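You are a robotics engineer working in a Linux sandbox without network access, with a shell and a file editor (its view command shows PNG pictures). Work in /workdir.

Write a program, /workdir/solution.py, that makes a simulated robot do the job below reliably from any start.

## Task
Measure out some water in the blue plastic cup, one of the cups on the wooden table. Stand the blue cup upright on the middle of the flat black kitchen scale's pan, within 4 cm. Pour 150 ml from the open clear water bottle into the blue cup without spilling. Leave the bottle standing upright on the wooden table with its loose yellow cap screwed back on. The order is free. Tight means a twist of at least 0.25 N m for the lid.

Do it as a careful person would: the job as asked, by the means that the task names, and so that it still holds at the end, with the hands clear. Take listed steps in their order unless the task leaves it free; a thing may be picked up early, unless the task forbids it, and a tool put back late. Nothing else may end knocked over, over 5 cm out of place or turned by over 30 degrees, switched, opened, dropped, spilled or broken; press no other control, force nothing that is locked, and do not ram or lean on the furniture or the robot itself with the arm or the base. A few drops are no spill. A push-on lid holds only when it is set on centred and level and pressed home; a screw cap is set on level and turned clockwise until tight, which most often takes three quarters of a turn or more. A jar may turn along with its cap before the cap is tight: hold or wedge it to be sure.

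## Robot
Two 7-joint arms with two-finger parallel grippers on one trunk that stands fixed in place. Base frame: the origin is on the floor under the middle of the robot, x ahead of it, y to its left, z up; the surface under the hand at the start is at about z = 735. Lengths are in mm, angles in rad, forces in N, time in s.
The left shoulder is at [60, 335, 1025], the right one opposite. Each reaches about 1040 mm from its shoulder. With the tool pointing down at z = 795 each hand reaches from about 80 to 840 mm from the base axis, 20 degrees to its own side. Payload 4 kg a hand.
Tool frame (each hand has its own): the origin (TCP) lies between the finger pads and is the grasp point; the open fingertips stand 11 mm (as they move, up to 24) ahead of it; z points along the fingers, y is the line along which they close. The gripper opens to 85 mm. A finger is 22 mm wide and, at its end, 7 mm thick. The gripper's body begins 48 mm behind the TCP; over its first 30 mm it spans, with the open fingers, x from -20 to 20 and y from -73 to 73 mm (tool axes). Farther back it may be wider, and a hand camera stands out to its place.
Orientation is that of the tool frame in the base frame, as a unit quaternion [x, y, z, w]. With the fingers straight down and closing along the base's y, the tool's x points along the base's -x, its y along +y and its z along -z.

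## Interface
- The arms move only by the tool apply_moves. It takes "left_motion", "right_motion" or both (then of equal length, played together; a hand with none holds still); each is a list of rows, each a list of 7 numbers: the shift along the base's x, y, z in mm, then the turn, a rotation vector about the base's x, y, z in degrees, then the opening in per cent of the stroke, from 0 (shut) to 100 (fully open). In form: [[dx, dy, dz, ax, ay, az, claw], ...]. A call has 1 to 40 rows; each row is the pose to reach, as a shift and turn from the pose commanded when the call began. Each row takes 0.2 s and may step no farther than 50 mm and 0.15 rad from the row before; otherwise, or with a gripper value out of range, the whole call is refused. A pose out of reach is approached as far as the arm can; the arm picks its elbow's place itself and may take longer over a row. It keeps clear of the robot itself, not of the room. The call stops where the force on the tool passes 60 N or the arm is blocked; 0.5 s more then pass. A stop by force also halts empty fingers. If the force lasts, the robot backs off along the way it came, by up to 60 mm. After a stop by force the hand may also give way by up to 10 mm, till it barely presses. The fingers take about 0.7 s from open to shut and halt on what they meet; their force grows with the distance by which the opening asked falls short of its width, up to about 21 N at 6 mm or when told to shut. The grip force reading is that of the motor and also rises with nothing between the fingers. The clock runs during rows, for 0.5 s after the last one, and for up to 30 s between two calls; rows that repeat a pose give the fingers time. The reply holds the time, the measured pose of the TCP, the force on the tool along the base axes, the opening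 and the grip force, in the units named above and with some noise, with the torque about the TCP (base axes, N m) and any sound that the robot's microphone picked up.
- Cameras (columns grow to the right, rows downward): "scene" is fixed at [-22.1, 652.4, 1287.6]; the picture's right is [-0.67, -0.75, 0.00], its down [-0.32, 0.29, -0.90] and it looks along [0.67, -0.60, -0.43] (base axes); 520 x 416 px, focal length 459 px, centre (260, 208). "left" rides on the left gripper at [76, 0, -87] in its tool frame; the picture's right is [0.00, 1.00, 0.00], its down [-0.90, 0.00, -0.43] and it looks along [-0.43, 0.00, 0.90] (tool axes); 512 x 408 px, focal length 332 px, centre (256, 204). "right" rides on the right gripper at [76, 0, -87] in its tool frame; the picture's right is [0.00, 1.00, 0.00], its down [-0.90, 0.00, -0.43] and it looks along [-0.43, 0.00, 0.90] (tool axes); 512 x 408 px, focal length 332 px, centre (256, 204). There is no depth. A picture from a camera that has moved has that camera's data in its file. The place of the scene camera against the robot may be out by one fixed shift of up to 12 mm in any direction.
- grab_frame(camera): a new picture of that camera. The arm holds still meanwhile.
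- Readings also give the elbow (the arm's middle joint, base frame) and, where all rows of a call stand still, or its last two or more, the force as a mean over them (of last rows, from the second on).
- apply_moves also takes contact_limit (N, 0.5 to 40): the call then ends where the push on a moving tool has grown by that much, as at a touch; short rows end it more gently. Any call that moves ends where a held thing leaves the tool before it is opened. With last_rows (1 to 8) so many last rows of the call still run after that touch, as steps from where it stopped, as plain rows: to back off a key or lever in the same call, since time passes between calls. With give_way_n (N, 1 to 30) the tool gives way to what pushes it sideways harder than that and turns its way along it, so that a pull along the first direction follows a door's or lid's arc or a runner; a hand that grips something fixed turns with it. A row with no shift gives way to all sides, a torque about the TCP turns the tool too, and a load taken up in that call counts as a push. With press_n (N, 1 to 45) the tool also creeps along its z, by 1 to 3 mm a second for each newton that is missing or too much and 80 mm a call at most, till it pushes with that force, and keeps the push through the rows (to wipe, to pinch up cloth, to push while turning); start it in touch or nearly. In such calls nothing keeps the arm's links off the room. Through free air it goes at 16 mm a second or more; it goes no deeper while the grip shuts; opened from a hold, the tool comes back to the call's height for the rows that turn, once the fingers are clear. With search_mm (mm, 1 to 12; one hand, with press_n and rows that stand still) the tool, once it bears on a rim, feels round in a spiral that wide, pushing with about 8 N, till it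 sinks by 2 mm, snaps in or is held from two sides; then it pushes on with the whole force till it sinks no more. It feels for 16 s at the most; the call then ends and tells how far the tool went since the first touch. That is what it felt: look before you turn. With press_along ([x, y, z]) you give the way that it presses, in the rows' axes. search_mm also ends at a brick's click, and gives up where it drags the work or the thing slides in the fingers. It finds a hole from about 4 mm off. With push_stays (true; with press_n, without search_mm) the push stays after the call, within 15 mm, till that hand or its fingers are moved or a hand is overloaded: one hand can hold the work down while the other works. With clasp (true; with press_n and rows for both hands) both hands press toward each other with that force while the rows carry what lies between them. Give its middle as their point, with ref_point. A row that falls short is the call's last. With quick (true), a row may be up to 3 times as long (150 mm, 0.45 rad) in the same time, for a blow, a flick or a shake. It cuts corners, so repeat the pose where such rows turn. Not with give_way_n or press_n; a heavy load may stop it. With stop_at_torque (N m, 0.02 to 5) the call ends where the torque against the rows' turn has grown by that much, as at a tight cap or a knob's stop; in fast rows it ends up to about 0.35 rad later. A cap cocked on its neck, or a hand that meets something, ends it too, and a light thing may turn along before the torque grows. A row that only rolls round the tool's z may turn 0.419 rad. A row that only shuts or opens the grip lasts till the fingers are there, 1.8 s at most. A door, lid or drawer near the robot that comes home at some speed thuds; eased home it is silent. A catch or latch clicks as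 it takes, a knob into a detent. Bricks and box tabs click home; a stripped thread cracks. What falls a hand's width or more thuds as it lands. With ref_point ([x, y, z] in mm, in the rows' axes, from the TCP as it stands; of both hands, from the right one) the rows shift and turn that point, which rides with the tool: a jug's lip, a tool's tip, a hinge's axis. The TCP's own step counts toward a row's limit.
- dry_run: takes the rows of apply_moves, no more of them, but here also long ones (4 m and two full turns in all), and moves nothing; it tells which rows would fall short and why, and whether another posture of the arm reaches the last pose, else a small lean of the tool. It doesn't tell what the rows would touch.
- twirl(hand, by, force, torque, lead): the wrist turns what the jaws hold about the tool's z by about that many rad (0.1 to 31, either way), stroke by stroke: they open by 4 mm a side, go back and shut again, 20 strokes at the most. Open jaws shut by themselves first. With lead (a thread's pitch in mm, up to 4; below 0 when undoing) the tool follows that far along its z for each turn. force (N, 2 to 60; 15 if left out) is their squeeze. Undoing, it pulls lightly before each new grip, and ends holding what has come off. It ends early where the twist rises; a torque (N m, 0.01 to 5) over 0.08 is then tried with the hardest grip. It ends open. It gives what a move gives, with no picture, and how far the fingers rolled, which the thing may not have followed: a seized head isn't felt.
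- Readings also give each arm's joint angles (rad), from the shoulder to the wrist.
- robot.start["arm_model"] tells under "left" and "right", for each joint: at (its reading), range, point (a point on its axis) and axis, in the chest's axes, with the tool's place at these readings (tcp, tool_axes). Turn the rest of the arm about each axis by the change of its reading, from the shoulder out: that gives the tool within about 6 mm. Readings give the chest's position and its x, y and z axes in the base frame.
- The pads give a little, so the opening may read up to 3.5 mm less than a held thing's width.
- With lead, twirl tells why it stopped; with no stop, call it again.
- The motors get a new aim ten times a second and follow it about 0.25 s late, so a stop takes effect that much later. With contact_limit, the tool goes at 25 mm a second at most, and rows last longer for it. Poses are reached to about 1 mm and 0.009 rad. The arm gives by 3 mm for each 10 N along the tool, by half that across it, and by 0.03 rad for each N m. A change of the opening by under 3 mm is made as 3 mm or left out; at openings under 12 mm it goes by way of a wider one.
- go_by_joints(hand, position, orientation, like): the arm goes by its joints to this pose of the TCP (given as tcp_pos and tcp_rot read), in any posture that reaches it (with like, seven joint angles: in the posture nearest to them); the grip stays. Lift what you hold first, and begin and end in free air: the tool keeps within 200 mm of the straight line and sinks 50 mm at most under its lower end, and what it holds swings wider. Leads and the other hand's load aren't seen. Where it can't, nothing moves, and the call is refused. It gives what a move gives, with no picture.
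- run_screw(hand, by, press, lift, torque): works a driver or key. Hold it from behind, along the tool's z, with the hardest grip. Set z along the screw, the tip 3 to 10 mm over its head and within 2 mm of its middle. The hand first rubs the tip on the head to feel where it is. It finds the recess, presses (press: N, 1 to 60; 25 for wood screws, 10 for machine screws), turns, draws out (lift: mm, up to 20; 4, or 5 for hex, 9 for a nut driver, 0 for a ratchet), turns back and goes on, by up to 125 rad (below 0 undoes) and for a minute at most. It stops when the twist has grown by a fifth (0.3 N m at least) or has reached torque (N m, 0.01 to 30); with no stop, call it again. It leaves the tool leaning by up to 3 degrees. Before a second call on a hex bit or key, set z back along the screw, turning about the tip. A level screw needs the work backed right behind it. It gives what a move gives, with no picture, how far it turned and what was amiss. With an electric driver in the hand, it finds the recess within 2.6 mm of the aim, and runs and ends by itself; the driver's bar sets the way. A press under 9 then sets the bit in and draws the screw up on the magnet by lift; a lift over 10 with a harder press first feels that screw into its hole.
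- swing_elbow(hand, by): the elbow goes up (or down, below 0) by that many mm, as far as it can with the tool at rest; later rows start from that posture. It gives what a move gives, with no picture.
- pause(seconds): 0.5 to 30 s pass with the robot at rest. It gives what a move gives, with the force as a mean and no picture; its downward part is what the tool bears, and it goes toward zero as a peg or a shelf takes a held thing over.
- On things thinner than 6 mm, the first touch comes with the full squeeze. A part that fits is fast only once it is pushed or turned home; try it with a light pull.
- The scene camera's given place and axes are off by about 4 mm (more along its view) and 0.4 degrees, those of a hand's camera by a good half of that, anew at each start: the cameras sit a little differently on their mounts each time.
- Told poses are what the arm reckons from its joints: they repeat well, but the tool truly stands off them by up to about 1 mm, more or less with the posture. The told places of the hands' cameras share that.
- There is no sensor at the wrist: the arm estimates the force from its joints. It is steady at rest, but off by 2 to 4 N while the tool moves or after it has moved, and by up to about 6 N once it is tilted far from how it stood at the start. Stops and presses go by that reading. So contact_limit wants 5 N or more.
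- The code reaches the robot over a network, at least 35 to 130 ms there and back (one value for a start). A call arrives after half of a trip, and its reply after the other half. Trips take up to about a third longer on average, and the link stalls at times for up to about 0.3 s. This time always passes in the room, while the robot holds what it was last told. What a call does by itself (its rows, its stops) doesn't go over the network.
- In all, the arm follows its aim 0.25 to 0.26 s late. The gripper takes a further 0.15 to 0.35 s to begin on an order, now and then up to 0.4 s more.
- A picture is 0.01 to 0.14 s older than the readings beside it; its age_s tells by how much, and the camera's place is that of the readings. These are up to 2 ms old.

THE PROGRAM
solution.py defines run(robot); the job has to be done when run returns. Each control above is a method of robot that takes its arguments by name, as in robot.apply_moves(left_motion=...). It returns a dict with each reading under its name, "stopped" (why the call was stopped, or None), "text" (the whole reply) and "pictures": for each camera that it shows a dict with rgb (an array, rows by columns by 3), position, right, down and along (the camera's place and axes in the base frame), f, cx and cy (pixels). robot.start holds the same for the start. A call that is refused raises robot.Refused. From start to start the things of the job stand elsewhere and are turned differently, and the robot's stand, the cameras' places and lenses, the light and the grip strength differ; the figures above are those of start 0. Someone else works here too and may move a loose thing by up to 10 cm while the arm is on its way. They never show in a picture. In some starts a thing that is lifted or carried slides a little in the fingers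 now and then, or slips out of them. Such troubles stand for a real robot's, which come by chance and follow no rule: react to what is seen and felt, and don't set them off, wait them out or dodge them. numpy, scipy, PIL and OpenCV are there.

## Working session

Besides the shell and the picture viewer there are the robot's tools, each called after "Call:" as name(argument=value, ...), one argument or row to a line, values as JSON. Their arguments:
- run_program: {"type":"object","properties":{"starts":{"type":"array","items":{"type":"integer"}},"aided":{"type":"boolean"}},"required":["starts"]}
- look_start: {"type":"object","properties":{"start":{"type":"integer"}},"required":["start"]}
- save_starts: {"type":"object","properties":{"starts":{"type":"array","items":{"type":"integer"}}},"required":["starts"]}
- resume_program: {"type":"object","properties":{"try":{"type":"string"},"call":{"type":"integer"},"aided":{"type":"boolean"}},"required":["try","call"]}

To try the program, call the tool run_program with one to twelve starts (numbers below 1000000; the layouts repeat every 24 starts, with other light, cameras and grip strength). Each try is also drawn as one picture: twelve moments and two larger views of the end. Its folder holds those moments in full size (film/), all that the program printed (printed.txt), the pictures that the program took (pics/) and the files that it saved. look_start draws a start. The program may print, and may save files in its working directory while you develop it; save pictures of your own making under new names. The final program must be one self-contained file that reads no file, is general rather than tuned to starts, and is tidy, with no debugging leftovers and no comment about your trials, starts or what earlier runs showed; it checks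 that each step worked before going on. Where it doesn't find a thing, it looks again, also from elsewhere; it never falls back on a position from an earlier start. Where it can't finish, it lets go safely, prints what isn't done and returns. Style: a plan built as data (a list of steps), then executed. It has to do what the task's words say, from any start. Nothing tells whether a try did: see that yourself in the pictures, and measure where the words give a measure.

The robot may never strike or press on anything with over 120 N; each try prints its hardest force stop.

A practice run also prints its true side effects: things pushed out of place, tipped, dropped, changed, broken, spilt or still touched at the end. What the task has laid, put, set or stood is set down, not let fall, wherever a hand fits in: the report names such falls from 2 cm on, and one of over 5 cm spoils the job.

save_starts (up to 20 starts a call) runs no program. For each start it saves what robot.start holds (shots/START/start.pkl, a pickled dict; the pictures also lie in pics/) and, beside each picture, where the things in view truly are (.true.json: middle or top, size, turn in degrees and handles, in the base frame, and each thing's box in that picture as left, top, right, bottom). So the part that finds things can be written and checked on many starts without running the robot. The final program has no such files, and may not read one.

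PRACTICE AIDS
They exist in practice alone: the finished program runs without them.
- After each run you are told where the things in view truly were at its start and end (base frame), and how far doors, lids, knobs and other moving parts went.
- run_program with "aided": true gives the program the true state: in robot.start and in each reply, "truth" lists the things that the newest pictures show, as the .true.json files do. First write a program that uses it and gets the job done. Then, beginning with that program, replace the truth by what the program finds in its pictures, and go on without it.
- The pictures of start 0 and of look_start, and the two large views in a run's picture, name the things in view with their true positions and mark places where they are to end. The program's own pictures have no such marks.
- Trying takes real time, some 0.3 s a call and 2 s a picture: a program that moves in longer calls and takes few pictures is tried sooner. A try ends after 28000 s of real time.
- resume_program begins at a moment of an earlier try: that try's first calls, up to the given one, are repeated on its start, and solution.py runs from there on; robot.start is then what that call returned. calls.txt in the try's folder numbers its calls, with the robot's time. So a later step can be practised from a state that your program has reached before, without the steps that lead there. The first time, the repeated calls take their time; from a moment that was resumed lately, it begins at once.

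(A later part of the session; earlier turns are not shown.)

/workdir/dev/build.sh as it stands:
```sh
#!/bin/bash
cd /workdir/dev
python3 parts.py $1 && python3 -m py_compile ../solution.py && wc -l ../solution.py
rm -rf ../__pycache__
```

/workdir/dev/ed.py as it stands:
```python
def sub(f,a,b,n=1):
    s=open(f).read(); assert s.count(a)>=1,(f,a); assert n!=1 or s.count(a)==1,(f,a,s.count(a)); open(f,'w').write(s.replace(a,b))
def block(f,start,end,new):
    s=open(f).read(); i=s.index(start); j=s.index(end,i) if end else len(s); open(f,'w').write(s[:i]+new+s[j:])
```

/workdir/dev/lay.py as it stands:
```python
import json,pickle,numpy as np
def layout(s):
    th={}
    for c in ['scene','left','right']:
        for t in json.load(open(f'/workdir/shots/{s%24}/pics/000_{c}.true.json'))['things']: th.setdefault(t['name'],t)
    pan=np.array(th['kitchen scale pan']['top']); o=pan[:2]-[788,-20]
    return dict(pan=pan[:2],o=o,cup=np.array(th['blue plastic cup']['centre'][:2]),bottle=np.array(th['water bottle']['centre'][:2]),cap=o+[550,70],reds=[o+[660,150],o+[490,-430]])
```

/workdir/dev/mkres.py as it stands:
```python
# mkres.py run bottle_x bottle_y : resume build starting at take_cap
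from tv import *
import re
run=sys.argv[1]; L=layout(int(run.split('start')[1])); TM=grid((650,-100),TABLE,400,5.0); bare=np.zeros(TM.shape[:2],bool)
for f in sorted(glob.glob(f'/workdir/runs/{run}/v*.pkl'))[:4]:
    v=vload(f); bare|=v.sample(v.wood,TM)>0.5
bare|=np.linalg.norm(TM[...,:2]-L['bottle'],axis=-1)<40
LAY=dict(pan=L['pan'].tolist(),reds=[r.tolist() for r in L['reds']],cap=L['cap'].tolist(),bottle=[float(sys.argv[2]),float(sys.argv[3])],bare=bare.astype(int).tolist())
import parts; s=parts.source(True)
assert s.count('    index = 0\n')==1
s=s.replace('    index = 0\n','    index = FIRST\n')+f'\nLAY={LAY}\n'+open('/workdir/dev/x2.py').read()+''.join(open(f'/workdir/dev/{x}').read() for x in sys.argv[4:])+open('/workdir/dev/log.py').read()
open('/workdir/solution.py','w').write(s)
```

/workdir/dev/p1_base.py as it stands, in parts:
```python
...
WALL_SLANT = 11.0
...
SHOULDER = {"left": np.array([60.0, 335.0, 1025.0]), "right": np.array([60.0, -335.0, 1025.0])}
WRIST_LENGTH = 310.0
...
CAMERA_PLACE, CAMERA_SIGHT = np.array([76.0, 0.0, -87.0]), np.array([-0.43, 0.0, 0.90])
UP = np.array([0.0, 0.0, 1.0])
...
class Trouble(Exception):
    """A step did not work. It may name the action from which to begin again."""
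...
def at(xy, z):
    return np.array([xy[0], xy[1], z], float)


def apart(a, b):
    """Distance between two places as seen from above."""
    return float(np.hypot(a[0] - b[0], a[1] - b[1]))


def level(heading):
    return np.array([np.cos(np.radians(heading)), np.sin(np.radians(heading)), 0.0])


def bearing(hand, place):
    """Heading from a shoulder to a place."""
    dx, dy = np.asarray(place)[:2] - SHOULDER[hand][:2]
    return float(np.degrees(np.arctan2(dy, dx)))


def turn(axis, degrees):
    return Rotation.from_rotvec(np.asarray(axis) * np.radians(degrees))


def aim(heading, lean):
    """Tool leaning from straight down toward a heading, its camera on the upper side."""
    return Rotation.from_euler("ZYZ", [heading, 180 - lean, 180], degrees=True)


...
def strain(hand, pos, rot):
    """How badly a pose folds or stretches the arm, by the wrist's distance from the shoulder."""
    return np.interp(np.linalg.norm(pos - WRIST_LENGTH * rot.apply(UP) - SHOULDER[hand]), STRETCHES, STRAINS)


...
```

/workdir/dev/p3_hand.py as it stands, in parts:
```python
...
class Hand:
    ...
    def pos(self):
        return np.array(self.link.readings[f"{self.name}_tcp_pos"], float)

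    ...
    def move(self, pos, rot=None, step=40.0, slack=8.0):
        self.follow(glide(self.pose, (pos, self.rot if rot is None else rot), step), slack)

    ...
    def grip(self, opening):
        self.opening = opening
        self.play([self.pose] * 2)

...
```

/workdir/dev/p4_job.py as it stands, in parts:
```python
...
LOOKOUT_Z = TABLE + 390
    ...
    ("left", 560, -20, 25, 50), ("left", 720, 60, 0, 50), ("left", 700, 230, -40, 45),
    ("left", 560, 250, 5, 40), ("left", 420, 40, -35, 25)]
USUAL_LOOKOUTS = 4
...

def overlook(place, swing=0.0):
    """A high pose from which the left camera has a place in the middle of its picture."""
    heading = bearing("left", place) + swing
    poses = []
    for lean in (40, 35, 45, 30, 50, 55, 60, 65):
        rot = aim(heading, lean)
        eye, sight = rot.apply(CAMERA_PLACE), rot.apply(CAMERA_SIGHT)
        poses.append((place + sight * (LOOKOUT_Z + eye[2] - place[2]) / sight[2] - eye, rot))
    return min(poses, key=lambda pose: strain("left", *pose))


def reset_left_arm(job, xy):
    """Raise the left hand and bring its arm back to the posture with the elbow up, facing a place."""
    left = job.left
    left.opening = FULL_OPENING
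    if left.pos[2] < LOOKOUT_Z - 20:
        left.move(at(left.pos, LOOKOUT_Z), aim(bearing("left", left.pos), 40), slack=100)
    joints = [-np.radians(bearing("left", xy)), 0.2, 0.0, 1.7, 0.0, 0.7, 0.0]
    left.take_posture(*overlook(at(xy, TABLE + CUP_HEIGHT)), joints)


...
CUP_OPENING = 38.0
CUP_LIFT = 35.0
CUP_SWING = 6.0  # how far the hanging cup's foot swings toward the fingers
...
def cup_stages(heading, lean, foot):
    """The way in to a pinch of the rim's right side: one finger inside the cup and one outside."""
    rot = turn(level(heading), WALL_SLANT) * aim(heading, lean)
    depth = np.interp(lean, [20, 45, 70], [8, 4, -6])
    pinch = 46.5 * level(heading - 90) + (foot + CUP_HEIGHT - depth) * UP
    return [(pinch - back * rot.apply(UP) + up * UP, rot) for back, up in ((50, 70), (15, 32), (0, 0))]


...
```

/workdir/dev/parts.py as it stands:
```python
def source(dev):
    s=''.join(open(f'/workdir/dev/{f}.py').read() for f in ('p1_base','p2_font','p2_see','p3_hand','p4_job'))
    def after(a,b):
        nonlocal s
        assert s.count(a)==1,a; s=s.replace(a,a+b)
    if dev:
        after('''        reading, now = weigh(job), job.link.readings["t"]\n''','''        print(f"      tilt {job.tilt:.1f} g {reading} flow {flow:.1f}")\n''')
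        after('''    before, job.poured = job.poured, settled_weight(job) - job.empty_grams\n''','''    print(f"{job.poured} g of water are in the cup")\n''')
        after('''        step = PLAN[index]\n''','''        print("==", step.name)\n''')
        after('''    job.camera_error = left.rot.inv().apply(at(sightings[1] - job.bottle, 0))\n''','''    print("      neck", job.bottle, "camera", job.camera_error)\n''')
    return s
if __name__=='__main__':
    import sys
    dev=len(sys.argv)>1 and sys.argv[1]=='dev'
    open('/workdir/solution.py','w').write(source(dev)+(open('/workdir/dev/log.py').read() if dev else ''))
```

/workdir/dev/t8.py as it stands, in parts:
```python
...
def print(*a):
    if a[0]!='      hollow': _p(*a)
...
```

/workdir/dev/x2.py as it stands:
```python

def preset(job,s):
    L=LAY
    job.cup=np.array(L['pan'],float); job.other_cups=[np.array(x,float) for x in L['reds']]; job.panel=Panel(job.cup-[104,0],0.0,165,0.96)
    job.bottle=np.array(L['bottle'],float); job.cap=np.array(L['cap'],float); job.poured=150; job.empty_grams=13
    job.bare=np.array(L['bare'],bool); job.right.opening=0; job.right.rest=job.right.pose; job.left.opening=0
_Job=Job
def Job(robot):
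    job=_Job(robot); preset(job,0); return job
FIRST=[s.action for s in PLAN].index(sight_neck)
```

Call:
resume_program(
  try="019_start55",
  call=17,
  aided=true,
)

```text
start 55: the program ran to its end; ended at 421 s after 260 calls; force stops 0; side effects: none; picture: runs/022_start55/film.png
truly, at the start (base frame, mm): blue plastic cup middle [1007.0, 53.0, 795.0], turned 56.0 degrees; kitchen scale pan top [788.0, -70.0, 753.0], turned -90.0 degrees; water bottle middle [442.0, -82.0, 841.0], turned -156.0 degrees; wooden table extension top [714.0, -210.0, 735.0], turned -90.0 degrees; angle bracket middle [450.0, 60.0, 750.0], turned -65.0 degrees; round file middle [434.0, -264.0, 747.0], turned -78.0 degrees
truly, at the end (base frame, mm): blue plastic cup middle [946.0, 112.0, 795.0], turned -74.0 degrees; kitchen scale pan top [788.0, -70.0, 753.0], turned -90.0 degrees; water bottle middle [442.0, -82.0, 841.0], turned -156.0 degrees; wooden table extension top [714.0, -210.0, 735.0], turned -90.0 degrees; cup marked SCREWS middle [490.0, -480.0, 795.0], turned -90.0 degrees; cup marked SPARE middle [660.0, 100.0, 795.0], turned -90.0 degrees; round file middle [434.0, -264.0, 747.0], turned -78.0 degrees; circuit board middle [660.0, -400.0, 741.0], turned -90.0 degrees; sponge middle [670.0, -230.0, 751.0]; kitchen scale middle [770.0, -70.0, 744.0], turned -90.0 degrees
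truly, parts that move: kitchen scale tare button slides from 0 (shut) to 2 (open) mm: -0 at the start, -0 to -0 on the way, -0 at the end
70 0 11 short [ 0.  0. -0.] before [0, 0, 0] 0 grip 11.2 [2, -4, 1] 2 lift 10.0 [5, -7, 42] 6 down 4 after [5, -13, 0]
70 -6 11 short [-1.  0.  0.] before [0, 0, 0] 0 grip 7.9 [5, -2, 0] 1 lift 6.5 [10, -18, 35] 14 down 14 after [7, -32, 0]
70 -3 11 short [-1.  0. -1.] before [0, 0, 0] 0 grip 9.6 [3, -4, 0] 1 lift 8.4 [5, -11, 41] 8 down 7 after [4, -18, 0]
70 0 11 short [-1.  0.  0.] before [0, 0, 0] 0 grip 10.8 [3, -4, 0] 1 lift 10.3 [3, -5, 44] 2 down 10 after [2, -5, 0]
70 3 11 short [ 0. -1.  1.] before [1, 0, -1] 0 grip 14.4 [0, -2, 1] 3 lift 10.3 [5, -12, 39] 9 down 9 after [2, -20, 0]
70 6 11 short [ 1. -1.  4.] before [2, 0, -1] 0 grip 15.1 [0, -1, 2] 4 lift 10.3 [8, -9, 40] 7 down 7 after [9, -15, 0]
70 0 5 short [-0.  1. -0.] before [0, 0, -1] 0 grip 12.0 [4, -3, 1] 3 lift 10.3 [8, -6, 44] 5 down 3 after [9, -10, 0]
70 0 17 short [0. 0. 0.] before [0, 0, 0] 0 grip 10.0 [4, -4, 0] 1 lift 10.0 [3, -6, 43] 2 down 3 after [4, -16, 0]
70 -6 17 short [-1.  0. -1.] before [0, 0, 0] 0 grip 7.9 [4, -1, 0] 1 lift 6.8 [4, -11, 38] 10 down 10 after [0, -23, 0]
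60 -2 11 short [-0. -1.  0.] before [0, 0, 0] 0 grip 10.0 [4, -4, 0] 0 lift 7.6 [10, -14, 35] 10 down 13 after [8, -22, 0]
60 2 11 short [-1. -0.  0.] before [0, 0, 0] 0 grip 10.3 [3, -5, 0] 0 lift 10.3 [4, -5, 44] 1 down 0 after [4, -5, 0]
60 6 11 short [-0. -0. -0.] before [0, 0, 0] 0 grip 12.4 [3, -7, 1] 3 lift 10.8 [7, -11, 42] 6 down 4 after [8, -15, 0]
50 2 11 short [1. 0. 0.] before [0, 0, 0] 0 grip 10.8 [4, -5, 0] 0 lift 10.3 [4, -8, 43] 4 down 4 after [3, -12, 0]
50 6 11 short [-0. -1.  0.] before [0, 0, 0] 0 grip 10.3 [2, -6, 0] 0 lift 10.0 [2, -6, 43] 2 down 1 after [3, -7, 0]
50 10 11 short [0. 1. 1.] before [0, 0, 0] 0 grip 12.4 [0, -7, 1] 1 lift 12.4 [0, -7, 44] 2 down 1 after [1, -8, 0]
```

```bash
cd /workdir/dev; python3 - <<'EOF'
import sys; sys.path.insert(0,'/workdir/dev')
from ed import *
sub('p4_job.py','depth = np.interp(lean, [20, 45, 70], [8, 4, -6])','depth = np.interp(lean, [20, 50, 70], [9, 6, 0])')
sub('p4_job.py','CUP_LIFT = 35.0','CUP_LIFT = 42.0')
sub('p4_job.py','turn(level(heading), WALL_SLANT) * aim(heading, lean)','turn(level(heading), WALL_SLANT + 0.15 * max(lean - 45, 0)) * aim(heading, lean)')
EOF
./build.sh dev; python3 - <<'EOF'
import sys; sys.path.insert(0,'/workdir/dev')
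from lay import layout
import numpy as np
for s in range(24):
    L=layout(s); print(s, round(np.hypot(*(L['cup']-[60,335]))), end='; ')
EOF
sed -n '/== pick up the blue/,/== weigh/p' ../runs/019_start63/log.txt | cut -c1-150 | head -32
```

```text
1428 ../solution.py
0 803; 1 911; 2 707; 3 875; 4 718; 5 774; 6 702; 7 988; 8 788; 9 780; 10 849; 11 737; 12 918; 13 818; 14 913; 15 829; 16 758; 17 903; 18 885; 19 572; 20 599; 21 640; 22 655; 23 791; == pick up the blue cup
13 go_by L 0  t 33.1 [769.9, 183.7, 1124.8] gap 85.2 F [-2.2, -0.4, 3.0] q [ 0.4  0.5  0.4  1.1 -0.3  0.8  0.2] e [ 262  249 1385]  
14 apply L 1  t 33.9 [768.7, 182.5, 1125.4] gap 85.2 F [-2.0, -0.6, 2.7] q [ 0.4  0.5  0.4  1.1 -0.3  0.8  0.2] e [ 262  250 1385]  
15 look left 
16 apply L 8  t 36.4 [841.4, 108.5, 960.5] gap 38.5 F [-2.2, -1.6, 2.5] q [ 0.5  1.1  0.6  0.6 -0.2  1.1 -0.2] e [ 381  146 1225]  
17 apply L 1  t 37.2 [841.2, 108.6, 961.5] gap 38.5 F [-1.8, -1.8, 2.1] q [ 0.5  1.1  0.6  0.6 -0.2  1.1 -0.2] e [ 381  146 1225]  
18 look left 
19 apply L 5  t 39.0 [860.9, 114.1, 893.4] gap 38.5 F [-2.1, -1.5, 2.4] q [ 0.5  1.2  0.6  0.6 -0.2  1.  -0.2] e [ 400  141 1187]  
20 look left  [blue  [861.0, 237.0, 795.0] 0]
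21 apply L 5  t 40.9 [842.2, 108.3, 960.8] gap 38.5 F [-1.1, -1.0, 2.7] q [ 0.5  1.1  0.6  0.6 -0.2  1.1 -0.2] e [ 381  144 1223]  
22 apply L 3  t 42.1 [837.9, 173.0, 961.4] gap 38.5 F [-1.7, -2.0, 2.7] q [ 0.5  1.   0.6  0.7 -0.2  1.  -0.2] e [ 376  161 1245]  
23 apply L 1  t 42.9 [838.3, 171.2, 961.3] gap 38.5 F [-1.4, -1.2, 2.9] q [ 0.5  1.   0.6  0.7 -0.2  1.  -0.2] e [ 375  160 1246]  
24 look left  [blue  [858.0, 259.0, 795.0] 0]
25 apply L 2  t 44.3 [839.6, 201.0, 962.6] gap 38.5 F [-0.8, -0.8, 1.3] q [ 0.4  1.1  0.6  0.5 -0.2  1.2 -0.2] e [ 403  188 1223]  
26 apply L 1  t 45.3 [840.6, 199.5, 962.2] gap 38.5 F [-1.3, -2.0, 1.8] q [ 0.4  1.1  0.6  0.5 -0.2  1.2 -0.2] e [ 404  188 1221]  
27 look left 
28 apply L 5  t 47.1 [854.8, 208.3, 892.0] gap 38.5 F [-1.4, -1.2, 1.4] q [ 0.4  1.2  0.6  0.6 -0.2  1.1 -0.2] e [ 419  186 1190]  
29 look left 
30 apply L 3  t 48.5 [861.0, 210.7, 848.4] gap 38.5 F [-1.4, -0.3, 2.2] q [ 0.4  1.2  0.6  0.6 -0.2  1.  -0.2] e [ 425  183 1173]  
31 look left 
32 apply L 2  t 50.5 [861.0, 210.7, 850.6] gap 8.0 F [-1.0, 0.2, 5.0] q [ 0.4  1.2  0.6  0.6 -0.2  1.  -0.2] e [ 425  182 1173]  
33 apply L 4  t 52.0 [860.8, 211.0, 881.1] gap 7.2 F [-0.1, -0.8, 1.3] q [ 0.4  1.2  0.6  0.5 -0.2  1.1 -0.2] e [ 423  188 1184]  
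== stand the cup on the scale
34 apply L 18  t 56.2 [765.8, -56.6, 880.6] gap 7.2 F [-3.9, -0.2, 1.7] q [ 0.7  1.1  0.4  0.7 -0.2  1.  -0. ] e [ 346   86 1214]  
35 apply L 4 {'contact_limit': 6} t 57.8 [766.7, -57.4, 872.7] gap 7.2 F [-2.3, 0.3, 2.9] q [ 0.7  1.1  0.4  0.7 -0.2  0.9 -0. ] e [ 347   85 1210] st
36 apply L 2  t 59.4 [765.9, -56.5, 872.9] gap 38.0 F [-1.8, 0.1, 2.0] q [ 0.7  1.1  0.4  0.7 -0.2  0.9 -0. ] e [ 347   85 1211]  
37 apply L 8  t 61.6 [745.0, -55.0, 980.1] gap 38.0 F [-2.0, -0.7, 1.2] q [ 0.7  1.   0.4  0.6 -0.2  1.1 -0. ] e [ 327  102 1257]  
== weigh the empty cup
```

```bash
cd /workdir/dev; grep -A2 -B2 "== sight" ../runs/019_start59/log.txt | cut -c1-100; cat > x3.py <<'EOF'

_n=[0,0]
_seat,_tight=seat_cap,tighten_cap
def seat2(job):
    _n[0]+=1
    if _n[0]==1:
        d=job.left.pos[:2]-job.bottle; job.left.move(at(job.bottle+62*d/np.hypot(*d),job.left.pos[2])); job.left.grip(60); job.left.grip(0)
        raise Trouble('forced drop')
    _seat(job)
def tight2(job):
    _n[1]+=1
    _tight(job)
    if _n[1]==1: raise Trouble('forced undo')
PLAN=[s._replace(action={seat_cap:seat2,tighten_cap:tight2}.get(s.action,s.action)) for s in PLAN]
EOF
python3 mkres.py 019_start59 469 -131 x3.py
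```

```text
150 apply R 2  t 150.4 [470.5, -137.2, 816.1] gap 58.5 F [-0.3, 3.3, -1.7] q [-0.9  1.7 -1.4  1.7  0
151 look left  [water [469.0, -131.0, 842.0] 0]
== sight the bottle's neck
152 go_by L 0  t 152.4 [398.3, -54.6, 1125.1] gap 85.2 F [-0.9, 1.0, -0.9] q [ 1.   0.   0.1  1.8 -0
153 apply L 9  t 154.9 [464.2, -132.3, 1019.2] gap 85.2 F [0.7, 0.3, 2.1] q [ 0.9  0.8  0.1  0.7 -0.
```

Call:
resume_program(
  try="019_start59",
  call=151,
  aided=true,
)

```text
start 59: the program ran to its end; ended at 432 s after 114 calls; force stops 0; side effects: none; picture: runs/023_start59/film.png
truly, at the start (base frame, mm): blue plastic cup middle [786.0, 209.0, 795.0], turned -8.0 degrees; kitchen scale pan top [738.0, -70.0, 753.0], turned -90.0 degrees; water bottle middle [553.0, -59.0, 841.0], turned 111.0 degrees; wooden table extension top [664.0, -210.0, 735.0], turned -90.0 degrees; emergency stop button middle [525.0, 538.0, 1090.0], slid to 0.0 (shut 0.0, open 8.0); round file middle [384.0, -264.0, 747.0], turned -78.0 degrees; cup marked SPARE middle [610.0, 100.0, 795.0], turned -90.0 degrees; kitchen scale tare button middle [634.0, -125.0, 754.0], slid to -0.0 (shut 0.0, open 2.0); sponge middle [620.0, -230.0, 751.0]; lid middle [500.0, 20.0, 741.0], turned -90.0 degrees; angle bracket middle [400.0, 60.0, 750.0], turned -65.0 degrees; cup marked SCREWS middle [440.0, -480.0, 795.0], turned -90.0 degrees; drive cabinet middle [657.0, 513.0, 905.0], turned -73.0 degrees
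truly, at the end (base frame, mm): blue plastic cup middle [743.0, -73.0, 813.0], turned -40.0 degrees; water bottle middle [469.0, -131.0, 841.0], turned 146.0 degrees; wooden table extension top [664.0, -210.0, 735.0], turned -90.0 degrees; lid middle [469.0, -131.0, 945.0], turned -17.0 degrees; cup marked SPARE middle [610.0, 100.0, 795.0], turned -90.0 degrees; cup marked SCREWS middle [440.0, -480.0, 795.0], turned -90.0 degrees; kitchen scale tare button middle [634.0, -125.0, 754.0], slid to -0.0 (shut 0.0, open 2.0); kitchen scale middle [720.0, -70.0, 744.0], turned -90.0 degrees; circuit board middle [610.0, -400.0, 741.0], turned -90.0 degrees; sponge middle [620.0, -230.0, 751.0]; round file middle [384.0, -264.0, 747.0], turned -78.0 degrees; soldering iron middle [753.0, -360.0, 784.0], turned -90.0 degrees; angle bracket middle [400.0, 60.0, 750.0], turned -65.0 degrees
truly, parts that move: emergency stop button slides from 0 (shut) to 8 (open) mm: 0 at the start, 0 to 0 on the way, 0 at the end; kitchen scale tare button slides from 0 (shut) to 2 (open) mm: -0 at the start, -0 to -0 on the way, -0 at the end; temperature dial turns from 0 (shut) to 270 (open) degrees: 0 at the start, 0 to 0 on the way, 0 at the end
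Could not set the cap on the bottle: forced drop
Could not pick up the cap: the left hand fell short of its aim
Could not pick up the cap: it lay in a tight corner and had to be shifted first
Could not screw the cap tight: forced undo
The cap is on the bottle and the cup holds 151 g of water.
```

```bash
cd /workdir/dev; grep -n "\[lid\|Could\|twirl\|dry" ../runs/023_start59/log.txt | sed 's/ q \[.*\] e \[[^]]*\]//' | cut -c1-230; grep -B9 -A6 "fell short" ../runs/023_start59/log.txt | cut -c1-170
```

```text
6:5 look left  [blue  [743.0, -73.0, 813.0] 0] [kitch [738.0, -70.0, 753.0] None] [water [469.0, -131.0, 842.0] 0] [lid [500.0, 20.0, 741.0] 0]
16:13 dry every row is in reach
32:Could not set the cap on the bottle: forced drop
40:34 look left  [lid [482.0, -70.0, 741.0] 0]
50:42 dry every row is in reach
55:Could not pick up the cap: the left hand fell short of its aim
62:52 dry every row is in reach
74:64 dry every row is in reach
81:Could not pick up the cap: it lay in a tight corner and had to be shifted first
87:75 look left  [lid [460.0, 94.0, 741.0] 0]
88:76 dry every row is in reach
105:91 twirl L 0 {'by': 12, 'force': 15, 'torque': 0.45, 'lead': 3.0} t 333.3 [469.5, -130.8, 964.1] gap 47.2 F [-0.4, 2.3, 0.0] the twist at the wrist rose to the torque asked for {'hardest press of base, trunk or arm so far': '4
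106:Could not screw the cap tight: forced undo
108:92 twirl L 0 {'by': -12, 'force': 15, 'lead': -3.0} t 367.4 [468.3, -132.0, 973.0] gap 31.2 F [0.3, 1.8, -0.3] it has come off its thread and is still held {'hardest press of base, trunk or arm so far': '45 N', 'fingers rolled
116:98 twirl L 0 {'by': 12, 'force': 15, 'torque': 0.45, 'lead': 3.0} t 409.2 [467.5, -131.7, 965.2] gap 46.5 F [1.0, 1.5, -1.1] the twist at the wrist rose to the torque asked for {'hardest press of base, trunk or arm so far': '4
126:106 look left  [water [469.0, -131.0, 841.0] 0] [lid [469.0, -131.0, 945.0] 0]
38 apply L 21  t 222.8 [468.7, -131.1, 1124.6] gap 85.2 F [0.1, 2.2, -2.2] q [ 0.7  0.3 -0.2  1.5  0.1  0.7 -0.1] e [ 150  262 1430]  
39 go_by L 0  t 224.7 [416.1, 77.6, 1124.9] gap 85.2 F [0.5, 2.6, -1.1] q [ 0.6 -0.2 -0.   2.  -0.   0.6  0.1] e [   6  370 1440]  
40 apply L 2  t 225.7 [390.6, 95.0, 1124.5] gap 85.2 F [-0.1, 3.0, 0.5] q [ 0.6 -0.2 -0.   2.  -0.   0.6  0.1] e [ -21  388 1434]  
41 look left 
42 dry every row is in reach
43 apply L 12  t 230.5 [444.3, 45.0, 837.4] gap 60.5 F [-2.3, 1.2, -1.7] q [ 2.5 -1.3  2.   2.3 -0.5 -0.3  1.9] e [ 380  569 1159]  
44 apply L 1  t 231.3 [444.6, 45.4, 837.9] gap 60.5 F [1.0, 5.2, -2.4] q [ 2.5 -1.2  2.   2.3 -0.5 -0.3  1.9] e [ 380  566 1163]  
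45 look left 
46 apply L 4  t 232.8 [469.9, 3.0, 802.4] gap 60.5 F [-0.6, 2.5, -0.2] q [ 2.6 -1.4  2.   2.2 -0.5 -0.4  2. ] e [ 421  529 1111]  {'the left upper arm leant on something,
Could not pick up the cap: the left hand fell short of its aim
== pick up the cap
47 apply L 14  t 236.2 [452.0, 26.1, 1024.1] gap 60.5 F [-0.5, 0.2, -1.7] q [ 2.4 -0.6  1.8  2.1 -0.7  0.3  1.7] e [ 231  480 1379]  {'the left upper arm leant on somethi
48 apply L 9  t 238.6 [452.2, 26.0, 1125.2] gap 85.2 F [-1.1, 2.4, -2.4] q [ 2.2  0.3  1.9  1.9 -0.8  0.8  0.7] e [ -10  202 1420]  {'hardest press of base, trunk or arm 
49 go_by L 0  t 244.5 [405.3, -1.1, 1125.3] gap 85.2 F [-0.6, -0.1, -2.9] q [ 0.7 -0.1 -0.1  1.9 -0.   0.6  0. ] e [  46  349 1445]  {'hardest press of base, trunk or arm
50 apply L 2  t 245.5 [382.1, 21.1, 1124.3] gap 85.2 F [-1.1, -0.2, -0.9] q [ 0.7 -0.1 -0.1  2.  -0.   0.6  0.1] e [  19  370 1442]  {'hardest press of base, trunk or arm
51 look left 
```

```bash
cd /workdir/dev; python3 - <<'EOF'
import sys; sys.path.insert(0,'/workdir/dev')
from ed import *
f='p4_job.py'
block(f,'def overlook','def reset_left_arm','''def overlook(place, swing=0.0):
    """A high pose from which the left camera has a place in the middle of its picture.

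    The wrist stays well out, as the elbow may swing to either side once the upper arm stands upright.
    """
    heading = bearing("left", place) + swing
    options = []
    for lean in range(0, 66, 5):
        rot = aim(heading, lean)
        eye, sight = rot.apply(CAMERA_PLACE), rot.apply(CAMERA_SIGHT)
        pos = place + sight * (LOOKOUT_Z + eye[2] - place[2]) / sight[2] - eye
        cramp = max(460 - apart(pos - WRIST_LENGTH * rot.apply(UP), SHOULDER["left"]), 0)
        options.append((strain("left", pos, rot) + cramp + 0.1 * abs(lean - 40), pos, rot))
    return min(options, key=lambda option: option[0])[1:]


''')
sub(f,'joints = [-np.radians(bearing("left", xy)), 0.2, 0.0, 1.7, 0.0, 0.7, 0.0]','joints = [-np.radians(bearing("left", xy)), 0.4, 0.0, 1.4, 0.0, 0.9, 0.0]')
sub(f,'("left", 560, 250, 5, 40), ("left", 420, 40, -35, 25)]','("left", 680, 250, 5, 30), ("left", 490, 0, -35, 15)]')
import parts
exec(parts.source(False))
np.set_printoptions(precision=0,suppress=True)
for p in [(500,20,735),(500,120,735),(460,200,735),(600,70,735),(361,-69,933),(550,154,933),(475,-130,933),(602,-104,933),(450,-291,933),(630,330,855),(1007,53,855),(738,-20,855),(838,30,753)]:
    pos,rot=overlook(np.array(p,float)); w=pos-310*rot.apply(UP)-SHOULDER['left']; r=np.hypot(*w[:2]); d=np.linalg.norm(w)
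    print(p,pos,round(np.degrees(np.arccos(-rot.apply(UP)[2]))),round(np.arctan2(r,w[2])-np.arccos((420**2+d*d-314**2)/(840*d)),2))
EOF
./build.sh dev
```

```text
(500, 20, 735) [ 533.   -4. 1125.] 15 0.47
(500, 120, 735) [ 568.   87. 1125.] 10 0.5
(460, 200, 735) [ 567.  164. 1125.] 5 0.49
(600, 70, 735) [ 606.   67. 1125.] 20 0.47
(361, -69, 933) [ 374.  -86. 1125.] 10 0.38
(550, 154, 933) [ 570.  147. 1125.] 10 0.43
(475, -130, 933) [ 456. -108. 1125.] 25 0.36
(602, -104, 933) [ 566.  -75. 1125.] 30 0.45
(450, -291, 933) [ 416. -237. 1125.] 35 0.45
(630, 330, 855) [ 649.  330. 1125.] 15 0.48
(1007, 53, 855) [ 857.   98. 1125.] 50 0.73
(738, -20, 855) [ 648.   27. 1125.] 40 0.38
(838, 30, 753) [ 719.   77. 1125.] 40 0.49
1433 ../solution.py
```

Call:
run_program(
  starts=[79,64,65,66,67,68,69,70,71],
  aided=true,
)

```text
start 79: the program ran to its end; ended at 274 s after 200 calls; force stops 0; side effects: none; picture: runs/024_start79/film.png
truly, at the start (base frame, mm): blue plastic cup middle [1007.0, 53.0, 795.0], turned 56.0 degrees; kitchen scale pan top [788.0, -70.0, 753.0], turned -90.0 degrees; water bottle middle [442.0, -82.0, 841.0], turned -156.0 degrees; wooden table extension top [714.0, -210.0, 735.0], turned -90.0 degrees; angle bracket middle [450.0, 60.0, 750.0], turned -65.0 degrees; cup marked SPARE middle [660.0, 100.0, 795.0], turned -90.0 degrees; lid middle [550.0, 20.0, 741.0], turned -90.0 degrees; round file middle [434.0, -264.0, 747.0], turned -78.0 degrees; cup marked SCREWS middle [490.0, -480.0, 795.0], turned -90.0 degrees; emergency stop button middle [575.0, 538.0, 1090.0], slid to 0.0 (shut 0.0, open 8.0)
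truly, at the end (base frame, mm): blue plastic cup middle [797.0, -72.0, 813.0], turned 13.0 degrees; kitchen scale pan top [788.0, -70.0, 753.0], turned -90.0 degrees; water bottle middle [486.0, -117.0, 841.0], turned -159.0 degrees; wooden table extension top [714.0, -210.0, 735.0], turned -90.0 degrees; lid middle [486.0, -117.0, 945.0], turned 17.0 degrees; cup marked SPARE middle [660.0, 100.0, 795.0], turned -90.0 degrees; cup marked SCREWS middle [490.0, -480.0, 795.0], turned -90.0 degrees; kitchen scale tare button middle [684.0, -125.0, 754.0], slid to -0.0 (shut 0.0, open 2.0); kitchen scale middle [770.0, -70.0, 744.0], turned -90.0 degrees; round file middle [434.0, -264.0, 747.0], turned -78.0 degrees; circuit board middle [660.0, -400.0, 741.0], turned -90.0 degrees; sponge middle [670.0, -230.0, 751.0]; angle bracket middle [450.0, 60.0, 750.0], turned -65.0 degrees
truly, parts that move: emergency stop button slides from 0 (shut) to 8 (open) mm: 0 at the start, 0 to 0 on the way, 0 at the end; kitchen scale tare button slides from 0 (shut) to 2 (open) mm: -0 at the start, -0 to -0 on the way, -0 at the end; station power switch turns from -10 (shut) to 10 (open) degrees: -10 at the start, -10 to -10 on the way, -10 at the end; temperature dial turns from 0 (shut) to 270 (open) degrees: 0 at the start, 0 to 0 on the way, 0 at the end
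Could not stand the cup on the scale: stopped in row 8 (left hand): the held thing left the tool; the commanded pose is now the measured one
The cap is on the bottle and the cup holds 148 g of water.

start 64: the program ran to its end; ended at 249 s after 192 calls; force stops 0; side effects: none; picture: runs/024_start64/film.png
truly, at the start (base frame, mm): blue plastic cup middle [797.0, 156.0, 795.0], turned 63.0 degrees; kitchen scale pan top [738.0, -70.0, 753.0], turned -90.0 degrees; water bottle middle [525.0, -52.0, 841.0], turned -62.0 degrees; wooden table extension top [664.0, -210.0, 735.0], turned -90.0 degrees; enable button middle [455.0, 524.0, 853.0], slid to -0.0 (shut 0.0, open 4.0); solder spool middle [348.0, 613.0, 750.0], turned -90.0 degrees; round file middle [384.0, -264.0, 747.0], turned -78.0 degrees; cabinet mains switch middle [459.0, 523.0, 762.0], turned to 10.0 degrees (shut -10.0, open 10.0); drive cabinet middle [657.0, 513.0, 905.0], turned -73.0 degrees; sponge middle [620.0, -230.0, 751.0]; kitchen scale tare button middle [634.0, -125.0, 754.0], slid to -0.0 (shut 0.0, open 2.0); taped plastic cup middle [566.0, 694.0, 795.0], turned -90.0 degrees; lid middle [500.0, 20.0, 741.0], turned -90.0 degrees; cup marked SCREWS middle [440.0, -480.0, 795.0], turned -90.0 degrees; angle bracket middle [400.0, 60.0, 750.0], turned -65.0 degrees; circuit board middle [610.0, -400.0, 741.0], turned -90.0 degrees
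truly, at the end (base frame, mm): blue plastic cup middle [741.0, -69.0, 813.0], turned 36.0 degrees; kitchen scale pan top [738.0, -70.0, 753.0], turned -90.0 degrees; water bottle middle [469.0, -131.0, 841.0], turned -34.0 degrees; wooden table extension top [664.0, -210.0, 735.0], turned -90.0 degrees; lid middle [469.0, -131.0, 945.0], turned 16.0 degrees; cup marked SPARE middle [610.0, 100.0, 795.0], turned -90.0 degrees; cup marked SCREWS middle [440.0, -480.0, 795.0], turned -90.0 degrees; kitchen scale tare button middle [634.0, -125.0, 754.0], slid to -0.0 (shut 0.0, open 2.0); kitchen scale middle [720.0, -70.0, 744.0], turned -90.0 degrees; circuit board middle [610.0, -400.0, 741.0], turned -90.0 degrees; sponge middle [620.0, -230.0, 751.0]; round file middle [384.0, -264.0, 747.0], turned -78.0 degrees; soldering iron middle [753.0, -360.0, 784.0], turned -90.0 degrees; angle bracket middle [400.0, 60.0, 750.0], turned -65.0 degrees
truly, parts that move: enable button slides from 0 (shut) to 4 (open) mm: -0 at the start, -0 to -0 on the way, -0 at the end; cabinet mains switch turns from -10 (shut) to 10 (open) degrees: 10 at the start, 10 to 10 on the way, 10 at the end; kitchen scale tare button slides from 0 (shut) to 2 (open) mm: -0 at the start, -0 to -0 on the way, -0 at the end; station power switch turns from -10 (shut) to 10 (open) degrees: -10 at the start, -10 to -10 on the way, -10 at the end
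The cap is on the bottle and the cup holds 151 g of water.

start 65: the program ran to its end; ended at 330 s after 232 calls; force stops 0; side effects: none; picture: runs/024_start65/film.png
truly, at the start (base frame, mm): blue plastic cup middle [944.0, 153.0, 795.0], turned -89.0 degrees; kitchen scale pan top [738.0, -70.0, 753.0], turned -90.0 degrees; water bottle middle [378.0, -78.0, 841.0], turned -73.0 degrees; wooden table extension top [664.0, -210.0, 735.0], turned -90.0 degrees; cup marked SPARE middle [610.0, 100.0, 795.0], turned -90.0 degrees; angle bracket middle [400.0, 60.0, 750.0], turned -65.0 degrees; round file middle [384.0, -264.0, 747.0], turned -78.0 degrees; lid middle [500.0, 20.0, 741.0], turned -90.0 degrees
truly, at the end (base frame, mm): blue plastic cup middle [737.0, -73.0, 813.0], turned -126.0 degrees; kitchen scale pan top [738.0, -70.0, 753.0], turned -90.0 degrees; water bottle middle [477.0, -129.0, 841.0], turned -94.0 degrees; wooden table extension top [664.0, -210.0, 735.0], turned -90.0 degrees; lid middle [477.0, -129.0, 945.0], turned 17.0 degrees; cup marked SPARE middle [610.0, 100.0, 795.0], turned -90.0 degrees; cup marked SCREWS middle [440.0, -480.0, 795.0], turned -90.0 degrees; kitchen scale tare button middle [634.0, -125.0, 754.0], slid to -0.0 (shut 0.0, open 2.0); kitchen scale middle [720.0, -70.0, 744.0], turned -90.0 degrees; circuit board middle [610.0, -400.0, 741.0], turned -90.0 degrees; sponge middle [620.0, -230.0, 751.0]; round file middle [384.0, -264.0, 747.0], turned -78.0 degrees; soldering iron middle [753.0, -360.0, 784.0], turned -90.0 degrees; angle bracket middle [400.0, 60.0, 750.0], turned -65.0 degrees
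truly, parts that move: kitchen scale tare button slides from 0 (shut) to 2 (open) mm: -0 at the start, -0 to -0 on the way, -0 at the end; station power switch turns from -10 (shut) to 10 (open) degrees: -10 at the start, -10 to -10 on the way, -10 at the end; temperature dial turns from 0 (shut) to 270 (open) degrees: 0 at the start, 0 to 0 on the way, 0 at the end
Could not find the things: not all the things of the job are to be seen
Could not find the things: not all the things of the job are to be seen
The cap is on the bottle and the cup holds 152 g of water.

start 66: the program ran to its end; ended at 254 s after 187 calls; force stops 0; side effects: none; picture: runs/024_start66/film.png
truly, at the start (base frame, mm): blue plastic cup middle [935.0, 200.0, 795.0], turned -17.0 degrees; kitchen scale pan top [788.0, -70.0, 753.0], turned -90.0 degrees; water bottle middle [424.0, -51.0, 841.0], turned -53.0 degrees; wooden table extension top [714.0, -210.0, 735.0], turned -90.0 degrees; round file middle [434.0, -264.0, 747.0], turned -78.0 degrees; angle bracket middle [450.0, 60.0, 750.0], turned -65.0 degrees; lid middle [550.0, 20.0, 741.0], turned -90.0 degrees; cup marked SPARE middle [660.0, 100.0, 795.0], turned -90.0 degrees; sponge middle [670.0, -230.0, 751.0]; kitchen scale tare button middle [684.0, -125.0, 754.0], slid to -0.0 (shut 0.0, open 2.0); enable button middle [505.0, 524.0, 853.0], slid to -0.0 (shut 0.0, open 4.0); cup marked SCREWS middle [490.0, -480.0, 795.0], turned -90.0 degrees
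truly, at the end (base frame, mm): blue plastic cup middle [798.0, -79.0, 813.0], turned -57.0 degrees; kitchen scale pan top [788.0, -70.0, 753.0], turned -90.0 degrees; water bottle middle [481.0, -115.0, 841.0], turned -60.0 degrees; wooden table extension top [714.0, -210.0, 735.0], turned -90.0 degrees; lid middle [481.0, -115.0, 945.0], turned 16.0 degrees; cup marked SPARE middle [660.0, 100.0, 795.0], turned -90.0 degrees; cup marked SCREWS middle [490.0, -480.0, 795.0], turned -90.0 degrees; kitchen scale tare button middle [684.0, -125.0, 754.0], slid to -0.0 (shut 0.0, open 2.0); kitchen scale middle [770.0, -70.0, 744.0], turned -90.0 degrees; round file middle [434.0, -264.0, 747.0], turned -78.0 degrees; circuit board middle [660.0, -400.0, 741.0], turned -90.0 degrees; sponge middle [670.0, -230.0, 751.0]; angle bracket middle [450.0, 60.0, 750.0], turned -65.0 degrees
truly, parts that move: kitchen scale tare button slides from 0 (shut) to 2 (open) mm: -0 at the start, -0 to -0 on the way, -0 at the end; enable button slides from 0 (shut) to 4 (open) mm: -0 at the start, -0 to -0 on the way, -0 at the end; station power switch turns from -10 (shut) to 10 (open) degrees: -10 at the start, -10 to -10 on the way, -10 at the end; temperature dial turns from 0 (shut) to 270 (open) degrees: 0 at the start, 0 to 0 on the way, 0 at the end
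The cap is on the bottle and the cup holds 147 g of water.

start 67: the program ran to its end; ended at 309 s after 204 calls; force stops 0; side effects: none; picture: runs/024_start67/film.png
truly, at the start (base frame, mm): blue plastic cup middle [630.0, 282.0, 795.0], turned -95.0 degrees; kitchen scale pan top [738.0, -70.0, 753.0], turned -90.0 degrees; water bottle middle [486.0, -183.0, 841.0], turned -12.0 degrees; wooden table extension top [664.0, -210.0, 735.0], turned -90.0 degrees; cup marked SPARE middle [610.0, 100.0, 795.0], turned -90.0 degrees; angle bracket middle [400.0, 60.0, 750.0], turned -65.0 degrees; lid middle [500.0, 20.0, 741.0], turned -90.0 degrees; round file middle [384.0, -264.0, 747.0], turned -78.0 degrees; cup marked SCREWS middle [440.0, -480.0, 795.0], turned -90.0 degrees; sponge middle [620.0, -230.0, 751.0]
truly, at the end (base frame, mm): blue plastic cup middle [747.0, -78.0, 813.0], turned -156.0 degrees; kitchen scale pan top [738.0, -70.0, 753.0], turned -90.0 degrees; water bottle middle [469.0, -128.0, 841.0], turned -6.0 degrees; wooden table extension top [664.0, -210.0, 735.0], turned -90.0 degrees; lid middle [469.0, -128.0, 945.0], turned 160.0 degrees; cup marked SPARE middle [610.0, 100.0, 795.0], turned -90.0 degrees; cup marked SCREWS middle [440.0, -480.0, 795.0], turned -90.0 degrees; kitchen scale tare button middle [634.0, -125.0, 754.0], slid to -0.0 (shut 0.0, open 2.0); kitchen scale middle [720.0, -70.0, 744.0], turned -90.0 degrees; circuit board middle [610.0, -400.0, 741.0], turned -90.0 degrees; sponge middle [620.0, -230.0, 751.0]; round file middle [384.0, -264.0, 747.0], turned -78.0 degrees; soldering iron middle [753.0, -360.0, 784.0], turned -90.0 degrees; angle bracket middle [400.0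, 60.0, 750.0], turned -65.0 degrees
truly, parts that move: kitchen scale tare button slides from 0 (shut) to 2 (open) mm: -0 at the start, -0 to -0 on the way, -0 at the end; enable button slides from 0 (shut) to 4 (open) mm: -0 at the start, -0 to -0 on the way, -0 at the end; cabinet mains switch turns from -10 (shut) to 10 (open) degrees: 10 at the start, 10 to 10 on the way, 10 at the end; temperature dial turns from 0 (shut) to 270 (open) degrees: 0 at the start, 0 to 0 on the way, 0 at the end
Could not pick up the cap: stopped in row 6 (left hand): the held thing left the tool; the commanded pose is now the measured one
The cap is on the bottle and the cup holds 147 g of water.

start 68: the program ran to its end; ended at 255 s after 192 calls; force stops 0; side effects: none; picture: runs/024_start68/film.png
truly, at the start (base frame, mm): blue plastic cup middle [659.0, 350.0, 795.0], turned -25.0 degrees; kitchen scale pan top [738.0, 30.0, 753.0], turned -90.0 degrees; water bottle middle [539.0, 3.0, 841.0], turned 155.0 degrees; wooden table extension top [664.0, -110.0, 735.0], turned -90.0 degrees; round file middle [384.0, -164.0, 747.0], turned -78.0 degrees; cup marked SPARE middle [610.0, 200.0, 795.0], turned -90.0 degrees; angle bracket middle [400.0, 160.0, 750.0], turned -65.0 degrees
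truly, at the end (base frame, mm): blue plastic cup middle [739.0, 27.0, 813.0], turned -71.0 degrees; water bottle middle [571.0, -17.0, 841.0], turned 144.0 degrees; wooden table extension top [664.0, -110.0, 735.0], turned -90.0 degrees; lid middle [571.0, -17.0, 945.0], turned 127.0 degrees; cup marked SCREWS middle [440.0, -380.0, 795.0], turned -90.0 degrees; cup marked SPARE middle [610.0, 200.0, 795.0], turned -90.0 degrees; kitchen scale tare button middle [634.0, -25.0, 754.0], slid to -0.0 (shut 0.0, open 2.0); kitchen scale middle [720.0, 30.0, 744.0], turned -90.0 degrees; circuit board middle [610.0, -300.0, 741.0], turned -90.0 degrees; steel parts dish middle [600.0, -500.0, 757.0], turned -90.0 degrees; sponge middle [620.0, -130.0, 751.0]; soldering iron middle [753.0, -260.0, 784.0], turned -90.0 degrees
truly, parts that move: kitchen scale tare button slides from 0 (shut) to 2 (open) mm: -0 at the start, -0 to -0 on the way, -0 at the end; enable button slides from 0 (shut) to 4 (open) mm: -0 at the start, -0 to -0 on the way, -0 at the end; cabinet mains switch turns from -10 (shut) to 10 (open) degrees: 10 at the start, 10 to 10 on the way, 10 at the end; temperature dial turns from 0 (shut) to 270 (open) degrees: 0 at the start, 0 to 0 on the way, 0 at the end
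The cap is on the bottle and the cup holds 150 g of water.

start 69: the program ran to its end; ended at 264 s after 190 calls; force stops 0; side effects: none; picture: runs/024_start69/film.png
truly, at the start (base frame, mm): blue plastic cup middle [700.0, 350.0, 795.0], turned 33.0 degrees; kitchen scale pan top [788.0, 30.0, 753.0], turned -90.0 degrees; water bottle middle [590.0, -8.0, 841.0], turned -155.0 degrees; wooden table extension top [714.0, -110.0, 735.0], turned -90.0 degrees; round file middle [434.0, -164.0, 747.0], turned -78.0 degrees; cup marked SCREWS middle [490.0, -380.0, 795.0], turned -90.0 degrees; sponge middle [670.0, -130.0, 751.0]; kitchen scale tare button middle [684.0, -25.0, 754.0], slid to -0.0 (shut 0.0, open 2.0); circuit board middle [660.0, -300.0, 741.0], turned -90.0 degrees; lid middle [550.0, 120.0, 741.0], turned -90.0 degrees
truly, at the end (base frame, mm): blue plastic cup middle [790.0, 30.0, 813.0], turned -24.0 degrees; water bottle middle [565.0, -29.0, 841.0], turned -150.0 degrees; wooden table extension top [714.0, -110.0, 735.0], turned -90.0 degrees; lid middle [565.0, -29.0, 945.0], turned 138.0 degrees; cup marked SCREWS middle [490.0, -380.0, 795.0], turned -90.0 degrees; cup marked SPARE middle [660.0, 200.0, 795.0], turned -90.0 degrees; kitchen scale tare button middle [684.0, -25.0, 754.0], slid to -0.0 (shut 0.0, open 2.0); kitchen scale middle [770.0, 30.0, 744.0], turned -90.0 degrees; circuit board middle [660.0, -300.0, 741.0], turned -90.0 degrees; sponge middle [670.0, -130.0, 751.0]; steel parts dish middle [650.0, -500.0, 757.0], turned -90.0 degrees; round file middle [434.0, -164.0, 747.0], turned -78.0 degrees; angle bracket middle [450.0, 160.0, 750.0], turned -65.0 degrees
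truly, parts that move: kitchen scale tare button slides from 0 (shut) to 2 (open) mm: -0 at the start, -0 to -0 on the way, -0 at the end; enable button slides from 0 (shut) to 4 (open) mm: -0 at the start, -0 to -0 on the way, -0 at the end; cabinet mains switch turns from -10 (shut) to 10 (open) degrees: 10 at the start, 10 to 10 on the way, 10 at the end; temperature dial turns from 0 (shut) to 270 (open) degrees: 0 at the start, 0 to 0 on the way, 0 at the end; station power switch turns from -10 (shut) to 10 (open) degrees: -10 at the start, -10 to -10 on the way, -10 at the end
The cap is on the bottle and the cup holds 150 g of water.

start 70: the program ran to its end; ended at 254 s after 190 calls; force stops 0; side effects: none; picture: runs/024_start70/film.png
truly, at the start (base frame, mm): blue plastic cup middle [710.0, 254.0, 795.0], turned 95.0 degrees; kitchen scale pan top [788.0, -70.0, 753.0], turned -90.0 degrees; water bottle middle [545.0, -182.0, 841.0], turned 122.0 degrees; wooden table extension top [714.0, -210.0, 735.0], turned -90.0 degrees; emergency stop button middle [575.0, 538.0, 1090.0], slid to 0.0 (shut 0.0, open 8.0); enable button middle [505.0, 524.0, 853.0], slid to -0.0 (shut 0.0, open 4.0); solder spool middle [398.0, 613.0, 750.0], turned -90.0 degrees; cabinet mains switch middle [509.0, 523.0, 762.0], turned to 10.0 degrees (shut -10.0, open 10.0); round file middle [434.0, -264.0, 747.0], turned -78.0 degrees; drive cabinet middle [707.0, 513.0, 905.0], turned -73.0 degrees; cup marked SCREWS middle [490.0, -480.0, 795.0], turned -90.0 degrees; taped plastic cup middle [616.0, 694.0, 795.0], turned -90.0 degrees
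truly, at the end (base frame, mm): blue plastic cup middle [789.0, -63.0, 813.0], turned 22.0 degrees; kitchen scale pan top [788.0, -70.0, 753.0], turned -90.0 degrees; water bottle middle [484.0, -122.0, 841.0], turned 138.0 degrees; wooden table extension top [714.0, -210.0, 735.0], turned -90.0 degrees; lid middle [484.0, -122.0, 945.0], turned 15.0 degrees; cup marked SPARE middle [660.0, 100.0, 795.0], turned -90.0 degrees; cup marked SCREWS middle [490.0, -480.0, 795.0], turned -90.0 degrees; kitchen scale tare button middle [684.0, -125.0, 754.0], slid to -0.0 (shut 0.0, open 2.0); kitchen scale middle [770.0, -70.0, 744.0], turned -90.0 degrees; round file middle [434.0, -264.0, 747.0], turned -78.0 degrees; circuit board middle [660.0, -400.0, 741.0], turned -90.0 degrees; sponge middle [670.0, -230.0, 751.0]; angle bracket middle [450.0, 60.0, 750.0], turned -65.0 degrees
truly, parts that move: emergency stop button slides from 0 (shut) to 8 (open) mm: 0 at the start, 0 to 0 on the way, 0 at the end; enable button slides from 0 (shut) to 4 (open) mm: -0 at the start, -0 to -0 on the way, -0 at the end; cabinet mains switch turns from -10 (shut) to 10 (open) degrees: 10 at the start, 10 to 10 on the way, 10 at the end; kitchen scale tare button slides from 0 (shut) to 2 (open) mm: -0 at the start, -0 to -0 on the way, -0 at the end; station power switch turns from -10 (shut) to 10 (open) degrees: -10 at the start, -10 to -10 on the way, -10 at the end
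The cap is on the bottle and the cup holds 150 g of water.

start 71: the program ran to its end; ended at 258 s after 202 calls; force stops 0; side effects: none; picture: runs/024_start71/film.png
truly, at the start (base frame, mm): blue plastic cup middle [849.0, 274.0, 795.0], turned 176.0 degrees; kitchen scale pan top [738.0, -70.0, 753.0], turned -90.0 degrees; water bottle middle [489.0, -291.0, 841.0], turned -115.0 degrees; wooden table extension top [664.0, -210.0, 735.0], turned -90.0 degrees; emergency stop button middle [525.0, 538.0, 1090.0], slid to 0.0 (shut 0.0, open 8.0); enable button middle [455.0, 524.0, 853.0], slid to -0.0 (shut 0.0, open 4.0); cup marked SCREWS middle [440.0, -480.0, 795.0], turned -90.0 degrees; round file middle [384.0, -264.0, 747.0], turned -78.0 degrees; sponge middle [620.0, -230.0, 751.0]; circuit board middle [610.0, -400.0, 741.0], turned -90.0 degrees; drive cabinet middle [657.0, 513.0, 905.0], turned -73.0 degrees; kitchen scale tare button middle [634.0, -125.0, 754.0], slid to -0.0 (shut 0.0, open 2.0); cabinet mains switch middle [460.0, 523.0, 762.0], turned to 10.0 degrees (shut -10.0, open 10.0); solder spool middle [348.0, 613.0, 750.0], turned -90.0 degrees
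truly, at the end (base frame, mm): blue plastic cup middle [739.0, -74.0, 813.0], turned 142.0 degrees; water bottle middle [474.0, -128.0, 841.0], turned -163.0 degrees; wooden table extension top [664.0, -210.0, 735.0], turned -90.0 degrees; lid middle [474.0, -128.0, 945.0], turned 18.0 degrees; cup marked SPARE middle [610.0, 100.0, 795.0], turned -90.0 degrees; cup marked SCREWS middle [440.0, -480.0, 795.0], turned -90.0 degrees; kitchen scale tare button middle [634.0, -125.0, 754.0], slid to -0.0 (shut 0.0, open 2.0); kitchen scale middle [720.0, -70.0, 744.0], turned -90.0 degrees; circuit board middle [610.0, -400.0, 741.0], turned -90.0 degrees; sponge middle [620.0, -230.0, 751.0]; round file middle [384.0, -264.0, 747.0], turned -78.0 degrees; soldering iron middle [753.0, -360.0, 784.0], turned -90.0 degrees; angle bracket middle [400.0, 60.0, 750.0], turned -65.0 degrees
truly, parts that move: emergency stop button slides from 0 (shut) to 8 (open) mm: 0 at the start, 0 to 0 on the way, 0 at the end; enable button slides from 0 (shut) to 4 (open) mm: -0 at the start, -0 to -0 on the way, -0 at the end; kitchen scale tare button slides from 0 (shut) to 2 (open) mm: -0 at the start, -0 to -0 on the way, -0 at the end; cabinet mains switch turns from -10 (shut) to 10 (open) degrees: 10 at the start, 10 to 10 on the way, 10 at the end; station power switch turns from -10 (shut) to 10 (open) degrees: -10 at the start, -10 to -10 on the way, -10 at the end; temperature dial turns from 0 (shut) to 270 (open) degrees: 0 at the start, 0 to 0 on the way, 0 at the end
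The cap is on the bottle and the cup holds 153 g of water.
```

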